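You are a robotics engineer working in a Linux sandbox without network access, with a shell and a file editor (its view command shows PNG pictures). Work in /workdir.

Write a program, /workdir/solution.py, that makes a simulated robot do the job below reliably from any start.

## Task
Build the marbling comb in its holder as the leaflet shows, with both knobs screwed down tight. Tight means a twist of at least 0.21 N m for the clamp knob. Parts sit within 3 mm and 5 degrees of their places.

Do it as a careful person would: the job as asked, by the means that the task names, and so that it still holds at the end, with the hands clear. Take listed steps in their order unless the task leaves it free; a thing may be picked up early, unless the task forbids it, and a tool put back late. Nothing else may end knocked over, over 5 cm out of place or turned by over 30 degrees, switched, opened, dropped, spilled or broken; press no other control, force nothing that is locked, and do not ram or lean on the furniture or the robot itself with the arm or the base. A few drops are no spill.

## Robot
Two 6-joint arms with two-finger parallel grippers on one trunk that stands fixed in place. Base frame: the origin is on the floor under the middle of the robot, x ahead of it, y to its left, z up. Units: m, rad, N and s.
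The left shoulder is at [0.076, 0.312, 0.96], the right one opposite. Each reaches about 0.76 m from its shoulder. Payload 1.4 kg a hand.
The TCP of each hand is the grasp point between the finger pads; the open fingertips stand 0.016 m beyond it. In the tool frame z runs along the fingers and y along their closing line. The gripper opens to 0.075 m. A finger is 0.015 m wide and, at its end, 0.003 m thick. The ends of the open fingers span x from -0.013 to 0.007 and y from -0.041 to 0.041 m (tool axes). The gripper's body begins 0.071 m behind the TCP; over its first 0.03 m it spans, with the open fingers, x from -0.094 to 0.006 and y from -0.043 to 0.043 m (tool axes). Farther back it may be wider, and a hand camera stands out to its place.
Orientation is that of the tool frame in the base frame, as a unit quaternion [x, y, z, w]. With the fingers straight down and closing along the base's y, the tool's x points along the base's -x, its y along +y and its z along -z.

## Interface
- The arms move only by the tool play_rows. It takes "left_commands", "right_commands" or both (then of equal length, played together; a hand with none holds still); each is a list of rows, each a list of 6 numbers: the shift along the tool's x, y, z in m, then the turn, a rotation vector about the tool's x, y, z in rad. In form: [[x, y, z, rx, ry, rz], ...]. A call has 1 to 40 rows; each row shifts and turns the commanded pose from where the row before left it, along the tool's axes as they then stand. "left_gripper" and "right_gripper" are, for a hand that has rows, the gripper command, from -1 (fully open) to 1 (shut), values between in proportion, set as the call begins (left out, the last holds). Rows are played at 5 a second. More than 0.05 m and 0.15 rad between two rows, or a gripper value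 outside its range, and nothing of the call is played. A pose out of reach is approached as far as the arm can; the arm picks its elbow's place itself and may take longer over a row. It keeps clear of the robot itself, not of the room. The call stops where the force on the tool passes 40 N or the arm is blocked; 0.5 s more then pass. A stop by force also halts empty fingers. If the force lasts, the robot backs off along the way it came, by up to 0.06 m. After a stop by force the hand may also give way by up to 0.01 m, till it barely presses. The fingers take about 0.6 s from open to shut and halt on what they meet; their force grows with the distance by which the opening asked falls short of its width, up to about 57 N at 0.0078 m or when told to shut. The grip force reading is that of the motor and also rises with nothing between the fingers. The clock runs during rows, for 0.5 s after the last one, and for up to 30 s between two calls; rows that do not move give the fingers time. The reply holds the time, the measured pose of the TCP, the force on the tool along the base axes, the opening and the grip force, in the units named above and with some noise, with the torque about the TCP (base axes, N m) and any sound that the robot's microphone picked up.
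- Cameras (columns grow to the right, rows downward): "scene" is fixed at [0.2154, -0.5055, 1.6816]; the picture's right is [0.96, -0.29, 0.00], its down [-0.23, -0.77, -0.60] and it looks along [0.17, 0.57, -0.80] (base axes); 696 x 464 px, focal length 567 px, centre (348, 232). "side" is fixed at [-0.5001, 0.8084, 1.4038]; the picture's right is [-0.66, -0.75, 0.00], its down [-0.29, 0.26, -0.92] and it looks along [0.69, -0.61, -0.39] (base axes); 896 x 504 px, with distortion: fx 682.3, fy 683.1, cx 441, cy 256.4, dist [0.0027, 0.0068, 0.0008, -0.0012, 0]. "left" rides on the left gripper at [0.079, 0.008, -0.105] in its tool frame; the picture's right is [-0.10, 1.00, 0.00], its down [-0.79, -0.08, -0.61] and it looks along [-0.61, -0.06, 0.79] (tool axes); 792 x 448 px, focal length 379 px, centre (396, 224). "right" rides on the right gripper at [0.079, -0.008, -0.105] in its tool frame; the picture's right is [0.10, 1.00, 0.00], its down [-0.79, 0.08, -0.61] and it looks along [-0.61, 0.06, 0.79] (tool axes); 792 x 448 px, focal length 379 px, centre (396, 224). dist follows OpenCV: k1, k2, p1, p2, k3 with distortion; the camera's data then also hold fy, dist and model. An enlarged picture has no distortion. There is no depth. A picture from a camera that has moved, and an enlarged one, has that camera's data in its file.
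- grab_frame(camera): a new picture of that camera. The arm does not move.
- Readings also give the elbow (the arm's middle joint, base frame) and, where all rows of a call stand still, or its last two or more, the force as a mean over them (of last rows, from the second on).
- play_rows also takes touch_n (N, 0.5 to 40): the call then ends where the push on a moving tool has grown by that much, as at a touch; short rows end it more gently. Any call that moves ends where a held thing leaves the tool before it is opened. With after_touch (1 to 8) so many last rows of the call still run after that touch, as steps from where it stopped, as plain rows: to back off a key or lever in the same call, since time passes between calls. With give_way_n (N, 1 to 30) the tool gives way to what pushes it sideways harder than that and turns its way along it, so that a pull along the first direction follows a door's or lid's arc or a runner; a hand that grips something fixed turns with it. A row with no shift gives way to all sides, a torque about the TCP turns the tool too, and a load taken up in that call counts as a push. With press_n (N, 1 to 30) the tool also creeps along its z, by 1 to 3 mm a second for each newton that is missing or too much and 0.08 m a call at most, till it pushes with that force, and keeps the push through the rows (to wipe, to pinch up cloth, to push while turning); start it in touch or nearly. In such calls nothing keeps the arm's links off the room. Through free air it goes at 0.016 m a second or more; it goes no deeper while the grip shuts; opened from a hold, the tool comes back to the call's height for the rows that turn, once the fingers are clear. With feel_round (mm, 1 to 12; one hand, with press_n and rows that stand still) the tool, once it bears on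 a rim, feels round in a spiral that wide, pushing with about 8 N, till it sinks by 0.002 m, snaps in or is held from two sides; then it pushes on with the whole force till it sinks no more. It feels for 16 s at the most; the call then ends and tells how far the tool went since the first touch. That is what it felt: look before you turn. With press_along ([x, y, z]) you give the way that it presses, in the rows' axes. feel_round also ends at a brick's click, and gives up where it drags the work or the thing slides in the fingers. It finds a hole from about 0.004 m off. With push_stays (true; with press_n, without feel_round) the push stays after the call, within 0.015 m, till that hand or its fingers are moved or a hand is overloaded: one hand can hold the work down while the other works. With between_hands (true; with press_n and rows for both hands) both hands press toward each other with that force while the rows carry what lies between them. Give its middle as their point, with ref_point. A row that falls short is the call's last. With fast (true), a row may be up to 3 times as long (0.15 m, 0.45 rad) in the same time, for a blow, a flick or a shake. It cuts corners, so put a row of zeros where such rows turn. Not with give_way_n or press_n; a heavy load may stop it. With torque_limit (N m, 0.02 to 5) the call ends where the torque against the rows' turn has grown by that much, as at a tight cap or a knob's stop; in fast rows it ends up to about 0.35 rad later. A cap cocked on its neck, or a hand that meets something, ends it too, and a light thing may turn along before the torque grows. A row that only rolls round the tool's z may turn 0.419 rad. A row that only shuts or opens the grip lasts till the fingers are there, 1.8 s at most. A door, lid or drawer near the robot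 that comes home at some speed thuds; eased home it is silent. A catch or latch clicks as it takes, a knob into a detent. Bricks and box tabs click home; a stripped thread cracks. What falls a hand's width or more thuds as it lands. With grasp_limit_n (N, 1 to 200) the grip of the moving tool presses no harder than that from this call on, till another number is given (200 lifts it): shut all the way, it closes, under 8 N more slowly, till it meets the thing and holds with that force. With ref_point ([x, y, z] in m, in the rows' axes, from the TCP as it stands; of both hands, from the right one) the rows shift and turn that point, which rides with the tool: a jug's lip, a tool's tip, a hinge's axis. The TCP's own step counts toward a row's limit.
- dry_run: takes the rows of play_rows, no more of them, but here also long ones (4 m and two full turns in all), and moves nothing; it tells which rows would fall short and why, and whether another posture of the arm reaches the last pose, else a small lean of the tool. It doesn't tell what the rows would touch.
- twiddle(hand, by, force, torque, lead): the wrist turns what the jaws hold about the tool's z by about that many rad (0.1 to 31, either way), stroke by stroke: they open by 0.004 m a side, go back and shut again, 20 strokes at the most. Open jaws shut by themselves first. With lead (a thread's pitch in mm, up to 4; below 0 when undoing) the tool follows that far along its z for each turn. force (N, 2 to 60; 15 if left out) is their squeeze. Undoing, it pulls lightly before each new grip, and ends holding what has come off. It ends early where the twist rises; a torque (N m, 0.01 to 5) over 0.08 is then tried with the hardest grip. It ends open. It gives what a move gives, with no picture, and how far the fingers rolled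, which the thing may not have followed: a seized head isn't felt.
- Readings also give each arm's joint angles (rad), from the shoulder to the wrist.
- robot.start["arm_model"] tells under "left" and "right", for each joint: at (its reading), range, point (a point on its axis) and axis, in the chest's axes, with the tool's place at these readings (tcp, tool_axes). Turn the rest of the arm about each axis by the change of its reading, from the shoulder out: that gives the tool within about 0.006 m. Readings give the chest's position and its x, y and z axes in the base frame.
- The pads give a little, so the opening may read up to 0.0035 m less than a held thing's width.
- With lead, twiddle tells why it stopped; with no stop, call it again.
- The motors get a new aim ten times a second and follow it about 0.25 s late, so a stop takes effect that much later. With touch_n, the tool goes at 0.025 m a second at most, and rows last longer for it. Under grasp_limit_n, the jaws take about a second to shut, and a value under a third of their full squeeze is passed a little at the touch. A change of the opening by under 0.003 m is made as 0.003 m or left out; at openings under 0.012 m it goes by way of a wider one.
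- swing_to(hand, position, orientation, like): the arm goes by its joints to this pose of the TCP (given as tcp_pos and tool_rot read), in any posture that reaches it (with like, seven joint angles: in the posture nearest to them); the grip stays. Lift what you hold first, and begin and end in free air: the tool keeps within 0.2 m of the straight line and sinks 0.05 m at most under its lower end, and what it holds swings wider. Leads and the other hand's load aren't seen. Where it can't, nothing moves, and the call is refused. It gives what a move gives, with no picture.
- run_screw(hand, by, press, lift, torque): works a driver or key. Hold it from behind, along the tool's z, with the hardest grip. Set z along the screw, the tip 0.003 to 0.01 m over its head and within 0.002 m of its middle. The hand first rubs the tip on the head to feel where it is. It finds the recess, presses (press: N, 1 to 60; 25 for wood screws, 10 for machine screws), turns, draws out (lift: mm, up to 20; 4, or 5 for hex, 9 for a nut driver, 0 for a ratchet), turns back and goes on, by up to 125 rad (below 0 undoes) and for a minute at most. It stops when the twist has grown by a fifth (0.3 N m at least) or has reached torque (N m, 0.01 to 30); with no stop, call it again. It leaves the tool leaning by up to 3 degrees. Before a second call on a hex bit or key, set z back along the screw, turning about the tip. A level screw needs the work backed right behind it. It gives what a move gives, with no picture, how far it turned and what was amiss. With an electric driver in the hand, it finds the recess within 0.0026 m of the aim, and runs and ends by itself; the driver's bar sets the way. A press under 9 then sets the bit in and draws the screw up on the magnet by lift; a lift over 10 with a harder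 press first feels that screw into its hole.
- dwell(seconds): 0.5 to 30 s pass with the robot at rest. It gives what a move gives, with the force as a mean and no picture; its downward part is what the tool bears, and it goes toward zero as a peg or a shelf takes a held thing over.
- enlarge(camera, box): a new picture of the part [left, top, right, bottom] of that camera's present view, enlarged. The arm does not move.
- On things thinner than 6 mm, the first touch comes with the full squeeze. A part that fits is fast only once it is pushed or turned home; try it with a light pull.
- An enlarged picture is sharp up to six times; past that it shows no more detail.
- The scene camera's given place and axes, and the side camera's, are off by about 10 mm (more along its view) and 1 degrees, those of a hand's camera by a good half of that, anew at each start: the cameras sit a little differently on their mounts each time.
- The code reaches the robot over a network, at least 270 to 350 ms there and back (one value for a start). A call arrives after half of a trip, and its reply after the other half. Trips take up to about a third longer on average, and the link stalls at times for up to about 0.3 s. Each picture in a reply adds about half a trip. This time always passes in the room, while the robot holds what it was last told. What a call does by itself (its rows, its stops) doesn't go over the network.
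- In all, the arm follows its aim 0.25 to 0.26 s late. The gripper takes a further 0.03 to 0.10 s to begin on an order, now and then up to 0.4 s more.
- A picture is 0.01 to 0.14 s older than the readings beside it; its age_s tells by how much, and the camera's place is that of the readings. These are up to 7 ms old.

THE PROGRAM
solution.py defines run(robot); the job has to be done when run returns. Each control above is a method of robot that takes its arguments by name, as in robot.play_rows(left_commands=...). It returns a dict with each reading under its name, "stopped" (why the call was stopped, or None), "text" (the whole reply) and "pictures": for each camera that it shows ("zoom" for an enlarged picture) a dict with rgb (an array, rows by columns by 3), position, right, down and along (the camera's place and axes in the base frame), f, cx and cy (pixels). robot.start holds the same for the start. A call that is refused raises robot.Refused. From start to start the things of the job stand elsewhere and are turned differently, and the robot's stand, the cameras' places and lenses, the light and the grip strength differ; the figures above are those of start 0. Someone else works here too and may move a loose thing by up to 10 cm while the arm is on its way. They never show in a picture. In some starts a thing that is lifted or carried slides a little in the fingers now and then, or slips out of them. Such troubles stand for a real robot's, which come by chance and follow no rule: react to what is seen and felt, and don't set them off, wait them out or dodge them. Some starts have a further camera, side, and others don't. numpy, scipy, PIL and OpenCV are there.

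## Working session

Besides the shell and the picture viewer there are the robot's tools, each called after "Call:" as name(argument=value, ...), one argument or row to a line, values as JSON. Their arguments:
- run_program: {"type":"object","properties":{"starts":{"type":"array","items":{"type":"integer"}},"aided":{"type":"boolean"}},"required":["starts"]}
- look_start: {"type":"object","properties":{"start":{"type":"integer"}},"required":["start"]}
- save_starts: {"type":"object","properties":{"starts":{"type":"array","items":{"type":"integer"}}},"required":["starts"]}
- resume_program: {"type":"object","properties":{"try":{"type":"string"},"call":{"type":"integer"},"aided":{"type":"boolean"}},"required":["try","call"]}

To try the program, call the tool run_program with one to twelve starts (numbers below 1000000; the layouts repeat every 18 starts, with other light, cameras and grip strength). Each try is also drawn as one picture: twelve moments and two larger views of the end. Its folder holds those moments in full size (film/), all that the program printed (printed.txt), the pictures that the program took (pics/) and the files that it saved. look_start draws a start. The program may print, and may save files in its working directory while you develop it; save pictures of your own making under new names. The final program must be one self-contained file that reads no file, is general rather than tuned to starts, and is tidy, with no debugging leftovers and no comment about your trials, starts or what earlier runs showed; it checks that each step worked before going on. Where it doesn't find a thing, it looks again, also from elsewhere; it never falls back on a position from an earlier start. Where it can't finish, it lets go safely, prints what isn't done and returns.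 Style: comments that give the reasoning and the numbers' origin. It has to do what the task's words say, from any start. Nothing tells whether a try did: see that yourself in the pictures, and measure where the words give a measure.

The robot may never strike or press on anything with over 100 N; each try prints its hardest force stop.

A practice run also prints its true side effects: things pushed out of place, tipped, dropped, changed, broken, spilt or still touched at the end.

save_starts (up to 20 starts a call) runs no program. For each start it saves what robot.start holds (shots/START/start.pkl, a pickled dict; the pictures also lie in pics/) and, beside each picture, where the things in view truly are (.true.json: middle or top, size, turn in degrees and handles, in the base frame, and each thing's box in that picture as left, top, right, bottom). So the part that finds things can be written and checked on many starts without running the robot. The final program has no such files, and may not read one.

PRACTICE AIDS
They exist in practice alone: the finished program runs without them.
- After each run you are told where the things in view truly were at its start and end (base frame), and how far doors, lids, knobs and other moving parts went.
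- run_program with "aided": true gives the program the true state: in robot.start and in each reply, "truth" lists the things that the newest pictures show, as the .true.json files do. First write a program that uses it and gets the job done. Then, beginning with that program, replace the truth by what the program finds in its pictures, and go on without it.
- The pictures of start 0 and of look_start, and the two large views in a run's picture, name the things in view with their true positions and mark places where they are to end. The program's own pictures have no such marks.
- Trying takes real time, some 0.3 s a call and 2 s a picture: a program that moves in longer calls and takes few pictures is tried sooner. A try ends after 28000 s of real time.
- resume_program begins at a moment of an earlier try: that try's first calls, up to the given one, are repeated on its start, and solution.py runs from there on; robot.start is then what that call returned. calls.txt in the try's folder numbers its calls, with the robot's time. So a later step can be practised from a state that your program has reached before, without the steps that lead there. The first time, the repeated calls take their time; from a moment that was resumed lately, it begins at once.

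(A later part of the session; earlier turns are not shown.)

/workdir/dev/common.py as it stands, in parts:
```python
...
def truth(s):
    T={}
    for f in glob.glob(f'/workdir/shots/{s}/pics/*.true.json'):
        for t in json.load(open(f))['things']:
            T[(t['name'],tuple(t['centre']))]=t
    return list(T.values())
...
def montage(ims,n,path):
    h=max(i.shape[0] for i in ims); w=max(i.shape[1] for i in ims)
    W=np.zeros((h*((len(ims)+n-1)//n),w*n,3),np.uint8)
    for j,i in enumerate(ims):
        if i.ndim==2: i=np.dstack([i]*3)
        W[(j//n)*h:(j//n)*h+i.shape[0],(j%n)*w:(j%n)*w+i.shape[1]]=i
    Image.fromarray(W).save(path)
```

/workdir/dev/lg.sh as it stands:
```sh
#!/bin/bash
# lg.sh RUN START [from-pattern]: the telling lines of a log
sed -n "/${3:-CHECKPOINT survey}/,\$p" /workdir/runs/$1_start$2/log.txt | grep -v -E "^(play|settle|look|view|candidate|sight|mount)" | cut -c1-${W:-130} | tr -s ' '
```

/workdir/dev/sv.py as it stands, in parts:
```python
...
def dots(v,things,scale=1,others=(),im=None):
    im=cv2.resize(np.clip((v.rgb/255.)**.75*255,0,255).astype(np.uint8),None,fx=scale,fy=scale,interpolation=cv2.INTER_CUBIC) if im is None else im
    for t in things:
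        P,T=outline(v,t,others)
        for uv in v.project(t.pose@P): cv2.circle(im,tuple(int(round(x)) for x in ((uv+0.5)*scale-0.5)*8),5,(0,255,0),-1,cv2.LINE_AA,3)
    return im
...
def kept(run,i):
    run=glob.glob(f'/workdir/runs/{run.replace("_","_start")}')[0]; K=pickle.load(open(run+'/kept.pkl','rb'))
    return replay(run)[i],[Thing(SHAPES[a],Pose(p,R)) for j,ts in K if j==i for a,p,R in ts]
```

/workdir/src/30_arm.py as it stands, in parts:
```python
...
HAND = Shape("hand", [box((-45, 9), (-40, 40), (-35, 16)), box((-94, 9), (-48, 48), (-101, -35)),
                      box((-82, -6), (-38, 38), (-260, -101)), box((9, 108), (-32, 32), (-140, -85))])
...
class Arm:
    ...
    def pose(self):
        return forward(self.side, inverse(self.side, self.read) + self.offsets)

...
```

View /workdir/start0/pics/000_scene.png

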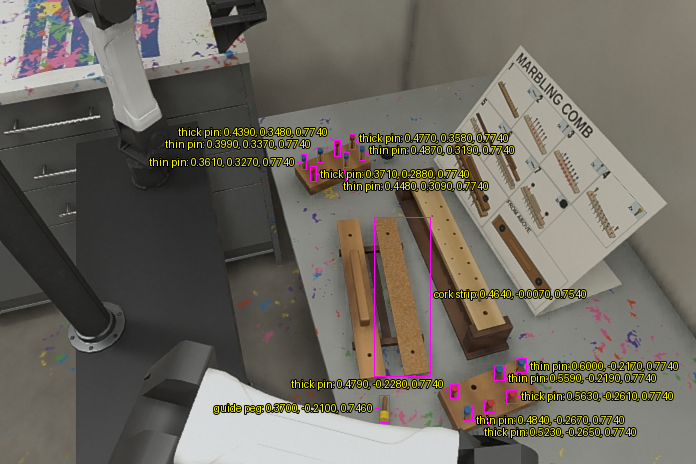

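```bash
cd /workdir && cat dev/sv.py dev/t35.py dev/t29.py dev/fake.py; ls v; ls runs | tail -20; ls runs/017_start7; ls runs/017_start7/pics | head -5
```

```text
from common import *
from sol import *
def mkview(rgb,pose,f=379.3,cx=396,cy=224,white=None):
    return View(dict(rgb=rgb,f=f,cx=cx,cy=cy,right=[1,0,0],down=[0,1,0],along=[0,0,1],position=[0,0,0]),pose,white)
def survey(s):
    d=pickle.load(open(glob.glob(f'/workdir/runs/00[89]_start{s}/survey.pkl')[0],'rb')); V=[]
    for r in d['views']:
        v=mkview(r['rgb'],Pose(r['p'],r['R'])); v.covered=np.unpackbits(r['covered']).reshape(448,792)>0; v.side=r['side']; V.append(v)
    return level(d['x'][:3],d['x'][3]),V
def top(V,z,x0=0.25,x1=0.85,y0=-0.55,y1=0.55,res=0.002):
    xs=np.arange(x1,x0,-res); ys=np.arange(y1,y0,-res); X=grid(xs,ys,[z]); C=[]; W=[]
    for v in V:
        uv=v.project(X); ok=v.shows(uv); c=v.sample('rgb',uv)/v.white*190; d=X-v.pose.p
        C.append(c); W.append(ok*(np.abs(d[:,2])/norm(d))**8/norm(d)**2)
    C=np.array(C); W=np.array(W); W=(W/(W.max(0)+1e-12))**6
    return np.clip((C*W[...,None]).sum(0)/(W.sum(0)[:,None]+1e-9),0,255).astype(np.uint8).reshape(len(xs),len(ys),3)
def dots(v,things,scale=1,others=(),im=None):
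    im=cv2.resize(np.clip((v.rgb/255.)**.75*255,0,255).astype(np.uint8),None,fx=scale,fy=scale,interpolation=cv2.INTER_CUBIC) if im is None else im
    for t in things:
        P,T=outline(v,t,others)
        for uv in v.project(t.pose@P): cv2.circle(im,tuple(int(round(x)) for x in ((uv+0.5)*scale-0.5)*8),5,(0,255,0),-1,cv2.LINE_AA,3)
    return im
def crop(v,things,X,w,size=(390,300)):
    k=size[0]/(v.f*w/norm(X-v.pose.p)); c=v.project(X); M=np.array([[k,0,size[0]/2-k*c[0]],[0,k,size[1]/2-k*c[1]]])
    im=cv2.warpAffine(np.clip((v.rgb/255.)**.7*255,0,255).astype(np.uint8),M,size,flags=cv2.INTER_CUBIC)
    for t in things:
        P,T=outline(v,t)
        for uv in v.project(t.pose@P): cv2.circle(im,tuple(int(round(x)) for x in (M@np.r_[uv,1])*8),6,(0,255,0),-1,cv2.LINE_AA,3)
    return im
def zooms(path):
    d=pickle.load(open(path,'rb')); V=[]
    for r in d['views']:
        v=mkview(r['rgb'],Pose(r['p'],r['R']),r['f'],*(r['c']+.5),white=r['white']); h,w=r['rgb'].shape[:2]; v.covered=np.unpackbits(r['covered'])[:h*w].reshape(h,w)>0; v.side=r['side']; V.append(v)
    return level(d['x'][:3],d['x'][3]),V
def shapefit(views,make,x0,sig,pose,spread,reaches=(10,6,4,3,3),others=(),free=0.0006):
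    """make(x)->solids ; joint fit of shape, pose and a small per-view image shift"""
    x=np.array(x0,float); n=len(x); sig=np.array(sig,float); spread=np.array(spread,float); y=np.zeros(6); sh=np.zeros((len(views),2))
    def P(y): return pose.turned(y[3:],pose.p)+y[:3]
    for reach in reaches:
        th=Thing(Shape('',make(x)),P(y)); rows=[]
        for k,v in enumerate(views):
            eye=th.pose.inv@v.pose.p; sl=max(1,v.f/379/2.5)
            def pts(x): return [np.concatenate(c) for c in zip(*[e for s in make(x) for e in s.edges(eye)])]
            p,t=pts(x); W=th.pose@p; seen=v.shows(v.project(W),3)&~th.hides(v.pose.p,W,-0.3*MM)
            for o in others: seen&=~o.hides(v.pose.p,W)
            if seen.sum()<10: continue
            c0=v.centre.copy(); v.centre=c0+sh[k]
            nrm,pl,st=find_edges(v,W[seen],t[seen]@th.pose.R.T,reach*sl); f0=(v.project(W[seen])*nrm).sum(1); J=np.zeros((seen.sum(),n+6+2*len(views)))
            for i in range(n):
                for e in (1e-4,-1e-4):
                    q=pts(x+e*np.eye(n)[i])[0]
                    if len(q)==len(p): J[:,i]=((v.project(th.pose@q[seen])*nrm).sum(1)-f0)/e; break
            for i in range(6): J[:,n+i]=((v.project(P(y+1e-6*np.eye(6)[i])@p[seen])*nrm).sum(1)-f0)/1e-6
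            J[:,n+6+2*k:n+8+2*k]=nrm; v.centre=c0
            rows.append((J/sl,(pl-f0[:,None])/sl,st))
        J,G,S=map(np.concatenate,zip(*rows)); d=np.zeros(J.shape[1])
        s=np.r_[sig,spread,np.repeat([free*v.f/norm(v.pose.p-pose.p) for v in views],2)]; cur=np.r_[x-x0,y,sh.ravel()]
        for it in range(1,8):
            w_=max(.8,reach*.6**it); g=G-(J@d)[:,None]; W=np.minimum(S/12,1)/(1+(g/w_)**2)**2; pk=np.arange(len(g)),W.argmax(1)
            A=J.T*W[pk]/w_**2; d+=np.linalg.solve(A@J+np.diag(s**-2.),A@g[pk]-(cur+d)/s**2)
        x+=d[:n]; y+=d[n:n+6]; sh+=d[n+6:].reshape(-1,2)
    print('share',round(np.mean((np.abs(g[pk])<1.2)&(S[pk]>0)),2),'x',x.round(2),'p',P(y).p,'rot',(turn_vector(P(y).R)/DEG).round(1))
    return Thing(Shape('',make(x)),P(y)),sh
def replay(run):
    """all hand views of a run, as recorded (pose by the calibration of that moment)"""
    recs=pickle.load(open(run+'/views.pkl','rb')); fs=[f for f in sorted(glob.glob(run+'/pics/*.png'),key=lambda f:int(f.split('/')[-1].split('_')[0])) if not f.split('/')[-1].startswith('000') and 'scene' not in f and 'side' not in f]
    assert len(fs)>=len(recs),(len(fs),len(recs))
    class L:
        def __len__(s): return len(recs)
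        def __getitem__(s,i):
            r=recs[i]; v=View(load_pic(fs[i]),Pose(r['p'],r['R']),r['white']); v.side,v.angles,v.opening=r['side'],r['angles'],r['opening']
            v.mount=Pose(*r['mount']) if 'mount' in r else nominal_mount(v.side)
            v.covered=finger_cover(v,v.mount,v.opening); return v
    return L()
class _R: start=load_start(0)
def bench(layout):
    """a Bench as after the survey of that layout, and its views"""
    path=sorted(glob.glob(f'/workdir/runs/01[1-3]_start{layout+18}/survey.pkl'))[-1]; H,V=zooms(path); d=pickle.load(open(path,'rb'))
    b=Bench(_R); b.calibration.holder=H
    for h,(o,p,R,w) in d['arms'].items(): a=b.arms[h]; a.offsets,a.mount,a.white=o,Pose(p,R),w
    b.x=d['x']; return b,V
LAYOUTS=[k for k in range(18) if glob.glob(f'/workdir/runs/01[1-3]_start{k+18}/survey.pkl')]
def work(layout):
    """a Work with the things found (cached), and the survey's views"""
    b,V=bench(layout); b.__class__=globals().get('Builder',Handler); S={x.name:x for x in (THICK,THIN,PEG,KNOB,CORK,CLAMP,BLOCK,RACK,LEAFLET)}
    T=[Thing(S[n],Pose(p,R)) for n,p,R in pickle.load(open(f'/workdir/v/things{layout}.pkl','rb'))]
    b.loose,b.leaflet=T[:-1],T[-1]; return b,V
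SHAPES={x.name:x for x in list(globals().values()) if isinstance(x,Shape)}
def sheet(run,picks=None,n=3,out='/workdir/v/k.png',scale=.8,over=True):
    """the kept views of a run with their fitted things drawn in"""
    if not run.startswith('/'): run=glob.glob(f'/workdir/runs/{run.replace("_","_start")}')[0]
    K=pickle.load(open(run+'/kept.pkl','rb')); L=replay(run); ims=[]
    K=K if picks is None else K[picks] if isinstance(picks,slice) else [k for k in K if k[0] in picks]
    for i,ts in K:
        v=L[i]; T=[Thing(SHAPES[a],Pose(p,R)) for a,p,R in ts if a in SHAPES]
        im=dots(v,T if over else [],scale*792/v.size[0])[::-1,::-1].copy(); cv2.putText(im,str(i),(5,20),0,.7,(255,0,255),2); ims.append(im)
    montage(ims,n,out); return [k[0] for k in K]
def kept(run,i):
    run=glob.glob(f'/workdir/runs/{run.replace("_","_start")}')[0]; K=pickle.load(open(run+'/kept.pkl','rb'))
    return replay(run)[i],[Thing(SHAPES[a],Pose(p,R)) for j,ts in K if j==i for a,p,R in ts]
from t33 import *
for L in map(int,sys.argv[1:]):
    b,V=work(L); t0=time.time(); H=b.holder.pose; out=f'{L}'
    b.loose=[t for t in b.loose if t.shape not in (THICK,THIN)]
    for shape,holes in ((THICK,THICK_HOLES),(THIN,THIN_HOLES)): b.fitted+=[Thing(shape,H@Pose(seat(h))) for h in holes]
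    def chain(t,goals,lift):
        o=''
        for _ in range(4):
            p=b.plan(t,goals,lift)
            if p is None: o+=' NONE'; break
            o+=f' {p.arm.side[0]}{p.score:.2f}'+(' '+par(p.grip) if t.shape in (CORK,CLAMP) else '')
            if p.stop is None: break
            t.pose=p.stop@p.grip; o+='>'
        b.loose.remove(t); return o
    for peg,hole in zip(sorted([t for t in b.loose if t.shape is PEG],key=lambda t:t.pose.p[1]),PEG_HOLES):
        out+=' |P'+chain(peg,level(H@seat(hole,.011),HEADINGS),.03); b.fitted.append(peg.at(H@Pose(seat(hole))))
    for shape,th in ((CORK,4),(CLAMP,11.5)):
        s=b.find(shape); s.pose=level(np.r_[s.pose.p[:2],b.table+(th+(0 if shape is CLAMP and L in (2,5,11) else 12))*MM],s.pose.yaw)
        out+=f' |{shape.name[:2]}'+chain(s,(H+(38.7-6+th)*MM*UP)[None],.012); b.fitted.append(s.at(H+(11+th+(4 if shape is CLAMP else 0))*MM*UP))
    for k,y in zip(sorted([t for t in b.loose if t.shape is KNOB],key=lambda t:t.pose.p[1]),(-128,128)):
        out+=' |K'+chain(k,level(H@(np.array([0,y,38.7+8])*MM),HEADINGS),.02)
    print(out,f'{time.time()-t0:.0f}s',flush=True)
from sv import *
ims=[]
for L in range(18):
    b,V=work(L); H=b.holder.pose
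    k=520; im=np.full((330,600,3),235,np.uint8)
    def px(P): P=np.atleast_2d(P); return np.c_[300-P[:,1]*k, 330-(P[:,0]-0.2)*k].round().astype(np.int32)
    for s in (1,-1):
        for r,c in ((.46,(200,200,255)),(.58,(200,255,200)),(.66,(255,200,200))): cv2.circle(im,tuple(px([.06,.3*s,0])[0].tolist()),int(r*k),c,1)
    col={'thick pin':(220,0,0),'thin pin':(0,0,220),'guide peg':(230,180,0),'knob':(0,0,0),'cork strip':(220,150,80),'clamp bar':(140,90,40),'pin block':(190,160,120),'rack':(60,60,60),'holder':(110,70,40),'leaflet':(255,255,255)}
    T=[b.leaflet,b.holder]+sorted(b.loose,key=lambda t:-len(t.shape.skin))
    for t in T:
        if t.shape is RACK: continue
        for s in (t.shape.solids if t.shape is not LEAFLET else [t.shape]):
            P=s.skin() if t.shape is not LEAFLET else s.skin
            if len(P): cv2.fillConvexPoly(im,cv2.convexHull(px(t.pose@P)),col[t.shape.name])
    cv2.putText(im,str(L),(5,25),0,.8,(255,0,255),2); cv2.rectangle(im,(0,0),(599,329),(0,0,0),1); ims.append(im)
montage(ims[:9],3,'/workdir/v/a.png'); montage(ims[9:],3,'/workdir/v/b.png')
"""a kinematic stand-in for the robot, to catch errors before a real try"""
from sv import *
class Fake:
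    Refused=RuntimeError
    def __init__(s,start=0):
        s.start=load_start(start); s.r=dict(s.start); s.r['stopped']=None; s.T={h:Pose(s.r[h+'_tcp_pos'],Rotation.from_quat(s.r[h+'_tool_rot']).as_matrix()) for h in SIDE}; s.log=[]
    def play_rows(s,**k):
        for h in SIDE:
            for row in k.get(h+'_commands',()):
                assert norm(np.array(row[:3]))<=.05*(3 if k.get('fast') else 1) and norm(np.array(row[3:]))<=.15*(3 if k.get('fast') else 1),row
                s.T[h]=s.T[h]@Pose(row[:3],turn(row[3:])); s.r['clock']+=.2
            if h+'_gripper' in k: s.r[h+'_opening']=(1-k[h+'_gripper'])*.0375
            s.r[h+'_tcp_pos']=s.T[h].p; s.r[h+'_tool_rot']=Rotation.from_matrix(s.T[h].R.copy()).as_quat()
        s.r['clock']+=.85; return dict(s.r)
    def grab_frame(s,camera):
        C=s.T[camera]@nominal_mount(camera); p=dict(s.start['pictures'][camera]); p.update(position=C.p,right=C.R[:,0],down=C.R[:,1],along=C.R[:,2]); s.log.append((camera,s.T[camera])); return dict(pictures={camera:p})
a.png
b.png
found0.png
found9.png
k.png
m0.png
m1.png
m14.png
m2.png
m4.png
m9.png
things0.pkl
things1.pkl
things10.pkl
things11.pkl
things12.pkl
things13.pkl
things14.pkl
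things15.pkl
things16.pkl
things17.pkl
things2.pkl
things3.pkl
things4.pkl
things5.pkl
things6.pkl
things7.pkl
things8.pkl
things9.pkl
012_start29
012_start30
012_start31
012_start32
012_start33
012_start34
012_start35
013_start30
014_start0
014_start12
014_start9
015_start0
015_start10
015_start15
016_start1
016_start3
017_start15
017_start3
017_start4
017_start7
calls.txt
film
film.png
kept.pkl
log.txt
pics
printed.txt
solution.py
state_pegs.pkl
state_survey.pkl
views.pkl
000_left.json
000_left.png
000_right.json
000_right.png
000_scene.json
```

```bash
cd /workdir && dev/lg.sh 017 7 "CHECKPOINT pegs"; echo; dev/lg.sh 017 3 "CHECKPOINT pegs"; echo; sed -n '/CHECKPOINT pegs/,$p' runs/017_start3/log.txt | grep -E "^play|took" | cut -c1-170 | tr -s ' '
```

```text
CHECKPOINT pegs 92
inspect cork strip 0.89 280 0.77 [ 3.2 -6.7 -2. -0.9 -2.2 -0.2] z 11.8
PLAN cork strip left 0.84 [1.6108 0. 7.4215] [-122. -122. 11.] [0.376 0.0203 0.8006]
took cork strip 44.0 43.6
inspect cork strip 0.96 253 0.84 [ 1.2 5.2 3.5 -0.4 1.1 -0.1] z 55.8
PLAN cork strip left 0.86 [2.0584 0.684 4.4706] [-111. -104. 0.] None
took cork strip 42.7 20.2
TROUBLE the fingers missed a cork strip

CHECKPOINT pegs 117
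inspect cork strip 0.92 249 0.87 [ 3.5 -3.5 -1. -0.1 -1.6 0. ] z 12.2
PLAN cork strip left 0.63 [-0. -0. 7.3] [-127. -127. 0.] [0.3939 0.0705 0.8004]
took cork strip 44.0 43.6
inspect cork strip 0.99 148 0.84 [-0. 1.2 2.6 -0.6 -0.1 -0.1] z 55.6
PLAN cork strip left 0.73 [-0.6488 0.8452 3.7839] [-106. -94. 5.] None
took cork strip 41.6 26.1
TROUBLE the fingers missed a cork strip

play left 254.4 9 [0.4603 0.0528 0.8042] [-4.9 1.7 0.4] [0.2 0. 0.3] [-2.13 0.96 0.49] 0.0538 
play left 260.0 12 [0.476 0.0713 0.7863] [-2.1 -0.1 -1.7] [-0. 0.1 -0.1] [ 1.6 -1. 1.2] 0.0538 
play left 261.6 4 [0.4734 0.0721 0.7619] [-1.8 -0.9 -1.8] [-0.1 0. -0.1] [-0.48 -0.02 0.23] 0.0538 
play left 263.1 3 [0.4729 0.0709 0.7594] [-0.7 -0.6 -1.6] [-0.1 -0.1 -0.1] [-0.34 -0.33 0.79] 0.0538 
play left 264.5 3 [0.4741 0.0704 0.759 ] [-0.9 0.1 -0.9] [-0.3 -0.1 -0. ] [-0.56 0.58 0.35] 0.0538 
play left 266.8 3 [0.4741 0.0705 0.759 ] [-0.9 0. -0.9] [-0.3 -0.1 -0. ] [ 0.45 -0.17 0.8 ] 0.0436 
took cork strip 44.0 43.6
play left 268.2 3 [0.4745 0.071 0.7963] [-1.2 -0.5 1.6] [-0.3 -0.1 -0. ] [ 0.1 1. -0.1] 0.0436 
play left 270.2 5 [0.3961 0.0702 0.8266] [-2.3 0.2 -0.7] [-0.1 -0. 0. ] [ 0.9 -1. -0.9] 0.0436 
play left 271.8 4 [0.3922 0.071 0.8033] [-0.7 -0.1 -1.1] [-0.2 -0.1 0.3] [-0.42 0.29 0.5 ] 0.0436 
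play left 273.3 3 [0.3936 0.0708 0.8 ] [-0.5 -0.4 -0.1] [-0.4 -0.2 0.4] [-1.38 1.12 0.9 ] 0.0436 
play left 274.9 3 [0.3936 0.0708 0.7992] [-0.5 -0.4 0.6] [-0.3 0.1 0.1] [ 0.86 -0.45 0.07] 0.0535 
play left 276.4 3 [0.3947 0.0685 0.8286] [-1.5 2. 1.2] [-0.3 0.1 0.1] [ 0.5 -0.2 -0.9] 0.0535 
play left 279.8 9 [0.3881 0.0805 0.8439] [-1.6 1.6 0.6] [-0.3 0. -0.1] [-0.07 0.21 0.78] 0.0535 
play left 283.1 3 [0.3919 0.0727 0.8239] [-0.2 1.4 -0.9] [ 0.2 -0.2 -0.1] [0.5 0.6 0.4] 0.0505 
play left 284.8 4 [0.3912 0.0747 0.8003] [ 0.3 0.9 -1.1] [ 0.1 -0.3 -0.3] [-0.45 -0.01 1.1 ] 0.0505 
play left 286.2 3 [0.3919 0.0738 0.7972] [ 0.1 1.2 -0.3] [-0. -0.1 -0.1] [-0.16 0.43 1.26] 0.0505 
play left 292.5 3 [0.3922 0.0727 0.7972] [-0.2 2.3 -0.3] [ 0.3 -0.2 -0.1] [-0.79 0.22 2.08] 0.0261 
took cork strip 41.6 26.1
```

View /workdir/v/a.png

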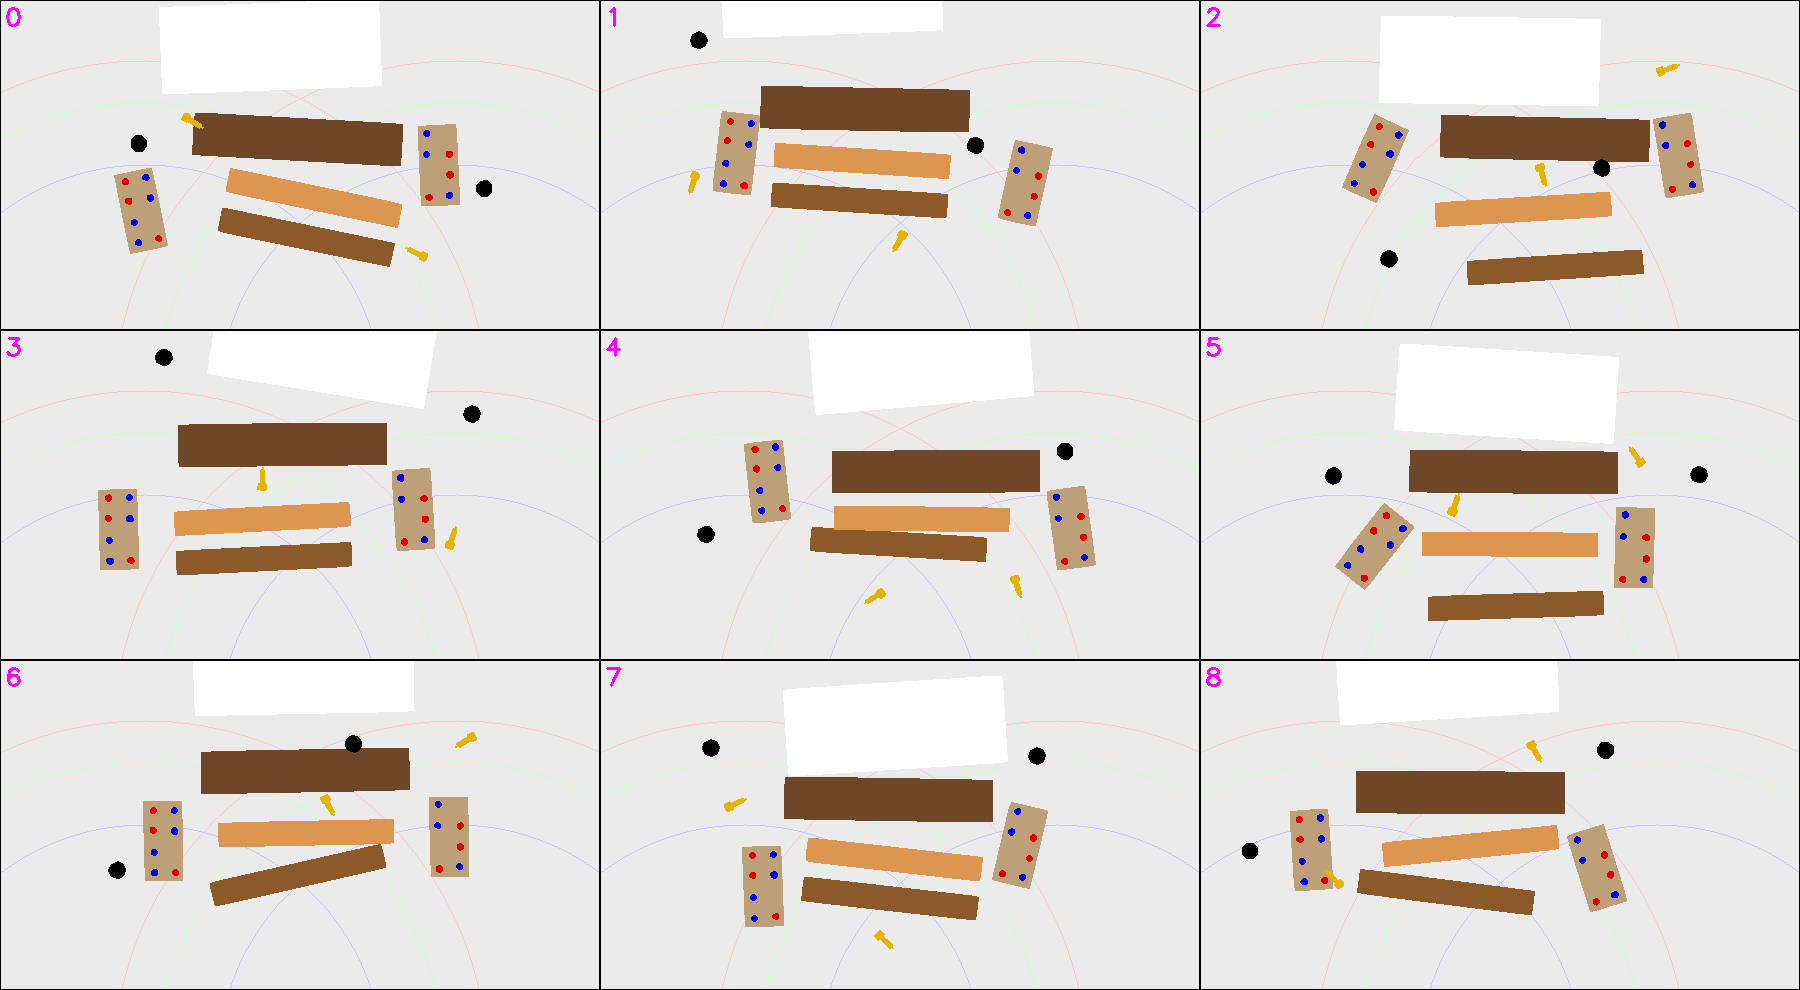

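View /workdir/v/b.png

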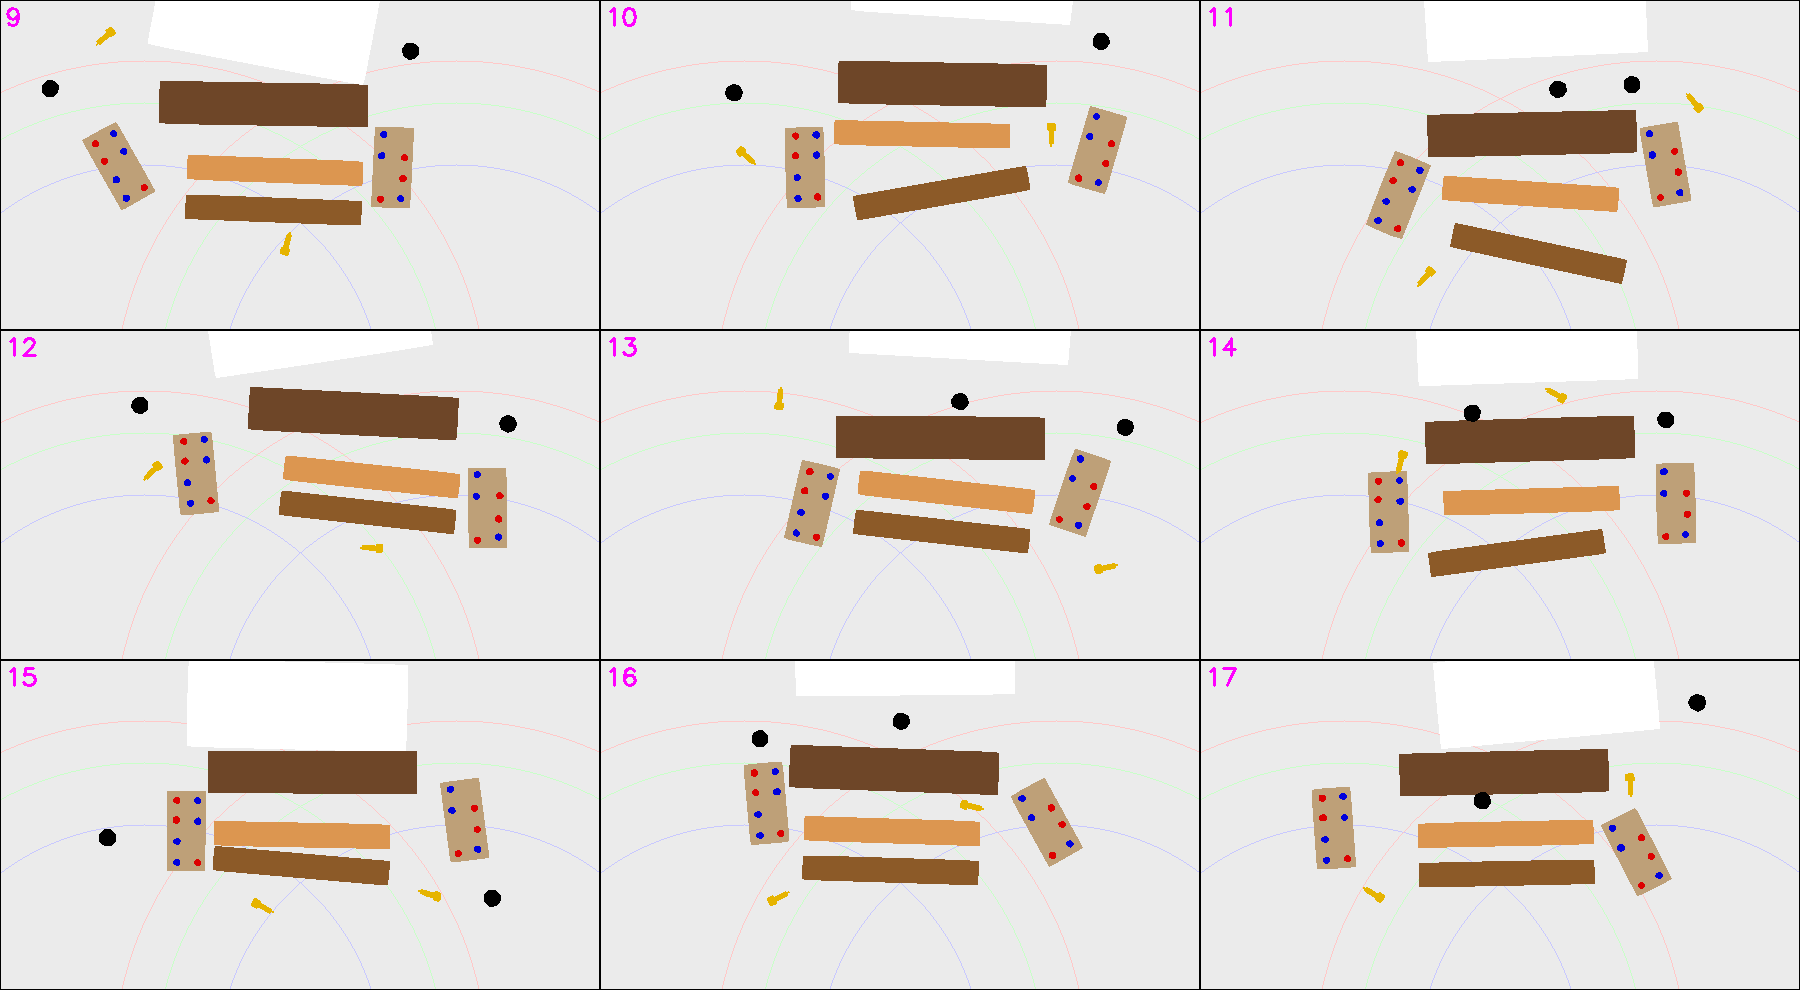

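```bash
cd /workdir
cat dev/common.py; ls runs/011_start22/film runs/017_start4/film; cd dev; cat > t36.py <<'E'
from sv import *
ims=[]
for L in (2,4,15,6):
    r=sorted(glob.glob(f'/workdir/runs/01[1-3]_start{L+18}'))[-1]
    a=cv2.imread(r+'/pics/000_scene.png')[:,:,::-1]; f=sorted(glob.glob(r+'/film/*')); print(f[-3:])
    ims.append(a)
montage(ims,2,'/workdir/v/k.png')
E
python t36.py
```

```text
import numpy as np, pickle, json, glob, cv2
from PIL import Image
from scipy.spatial.transform import Rotation as Rot
np.set_printoptions(precision=4, suppress=True, linewidth=170)
def load_start(s): return pickle.load(open(f'/workdir/shots/{s}/start.pkl','rb'))
def truth(s):
    T={}
    for f in glob.glob(f'/workdir/shots/{s}/pics/*.true.json'):
        for t in json.load(open(f))['things']:
            T[(t['name'],tuple(t['centre']))]=t
    return list(T.values())
def load_pic(path):
    path=path.replace('.png','')
    d=json.load(open(path+'.json'))
    for k in ('position','right','down','along'): d[k]=np.array(d[k])
    d['rgb']=np.array(Image.open(path+'.png').convert('RGB'))
    return d
def proj(p,X):
    X=np.asarray(X,float)-p['position']
    z=X@p['along']
    return np.stack([p['cx']+p['f']*(X@p['right'])/z,p['cy']+p.get('fy',p['f'])*(X@p['down'])/z],-1)
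def rect(p,z,x0=0.25,x1=0.85,y0=-0.55,y1=0.55,res=0.002):
    xs=np.arange(x1,x0,-res); ys=np.arange(y1,y0,-res)
    X=np.stack(np.broadcast_arrays(xs[:,None],ys[None,:],z),-1)
    uv=proj(p,X).astype(np.float32)
    return cv2.remap(p['rgb'],uv[...,0]-0.5,uv[...,1]-0.5,cv2.INTER_LINEAR)
def montage(ims,n,path):
    h=max(i.shape[0] for i in ims); w=max(i.shape[1] for i in ims)
    W=np.zeros((h*((len(ims)+n-1)//n),w*n,3),np.uint8)
    for j,i in enumerate(ims):
        if i.ndim==2: i=np.dstack([i]*3)
        W[(j//n)*h:(j//n)*h+i.shape[0],(j%n)*w:(j%n)*w+i.shape[1]]=i
    Image.fromarray(W).save(path)
runs/011_start22/film:
00_0s.png
01_7s.png
02_14s.png
03_23s.png
04_28s.png
05_34s.png
06_40s.png
07_47s.png
08_55s.png
09_64s.png
10_71s.png
11_74s.png

runs/017_start4/film:
00_0s.png
01_14s.png
02_29s.png
03_48s.png
04_65s.png
05_106s.png
06_120s.png
07_136s.png
08_154s.png
09_188s.png
10_211s.png
11_225s.png
['/workdir/runs/011_start20/film/09_62s.png', '/workdir/runs/011_start20/film/10_71s.png', '/workdir/runs/011_start20/film/11_75s.png']
['/workdir/runs/011_start22/film/09_64s.png', '/workdir/runs/011_start22/film/10_71s.png', '/workdir/runs/011_start22/film/11_74s.png']
['/workdir/runs/012_start33/film/09_71s.png', '/workdir/runs/012_start33/film/10_80s.png', '/workdir/runs/012_start33/film/11_81s.png']
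['/workdir/runs/011_start24/film/09_66s.png', '/workdir/runs/011_start24/film/10_71s.png', '/workdir/runs/011_start24/film/11_72s.png']
```

View /workdir/v/k.png

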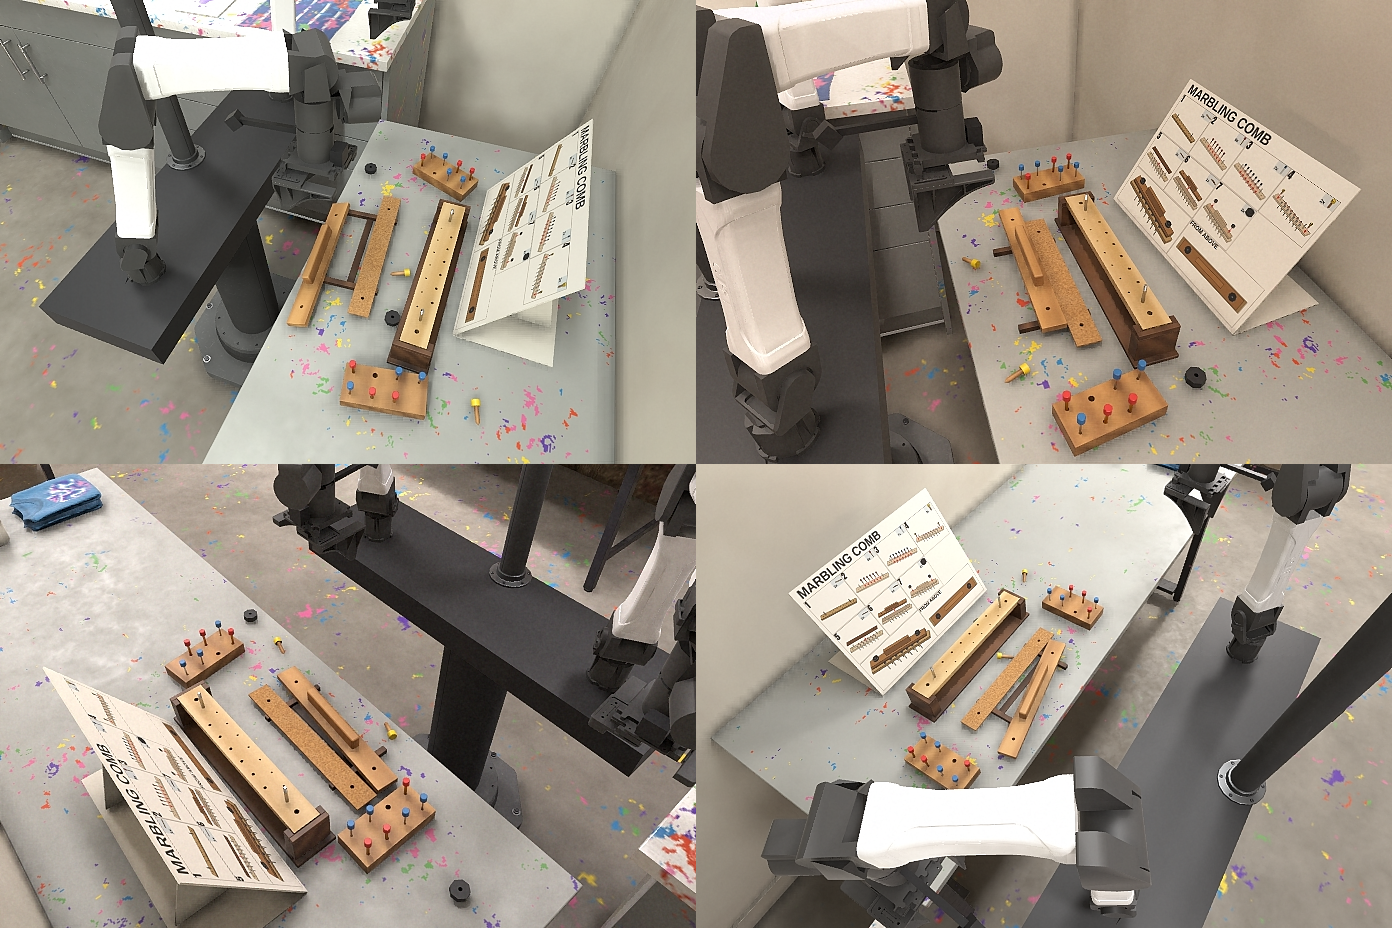

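```bash
cd /workdir/dev; cat > t36.py <<'E'
from sv import *
ims=[]
for r in ('017_7','017_3','017_4'):
    K=pickle.load(open(glob.glob(f'/workdir/runs/{r.replace("_","_start")}')[0]+'/kept.pkl','rb'))
    i=[k[0] for k in K if k[1][0][0]=='cork strip'][0]; v,T=kept(r,i); ims.append(dots(v,T,792/v.size[0])[::-1,::-1]); print(r,i,v.f,v.pose.p,T[0].pose.p,[t['centre'] for t in truth(r[4:]) if 'cork' in t['name']])
montage(ims,2,'/workdir/v/k.png')
E
python t36.py
```

```text
017_7 31 385.2 [0.3416 0.0873 0.8872] [0.4555 0.0056 0.7525] [[0.461, 0.017, 0.754]]
017_3 32 385.2 [0.3632 0.0615 0.8856] [0.4741 0.0712 0.7523] [[0.483, 0.071, 0.754]]
017_4 31 385.2 [ 0.4517 -0.1387  0.9086] [ 0.4714 -0.0449  0.758 ] [[0.485, -0.042, 0.754]]
```

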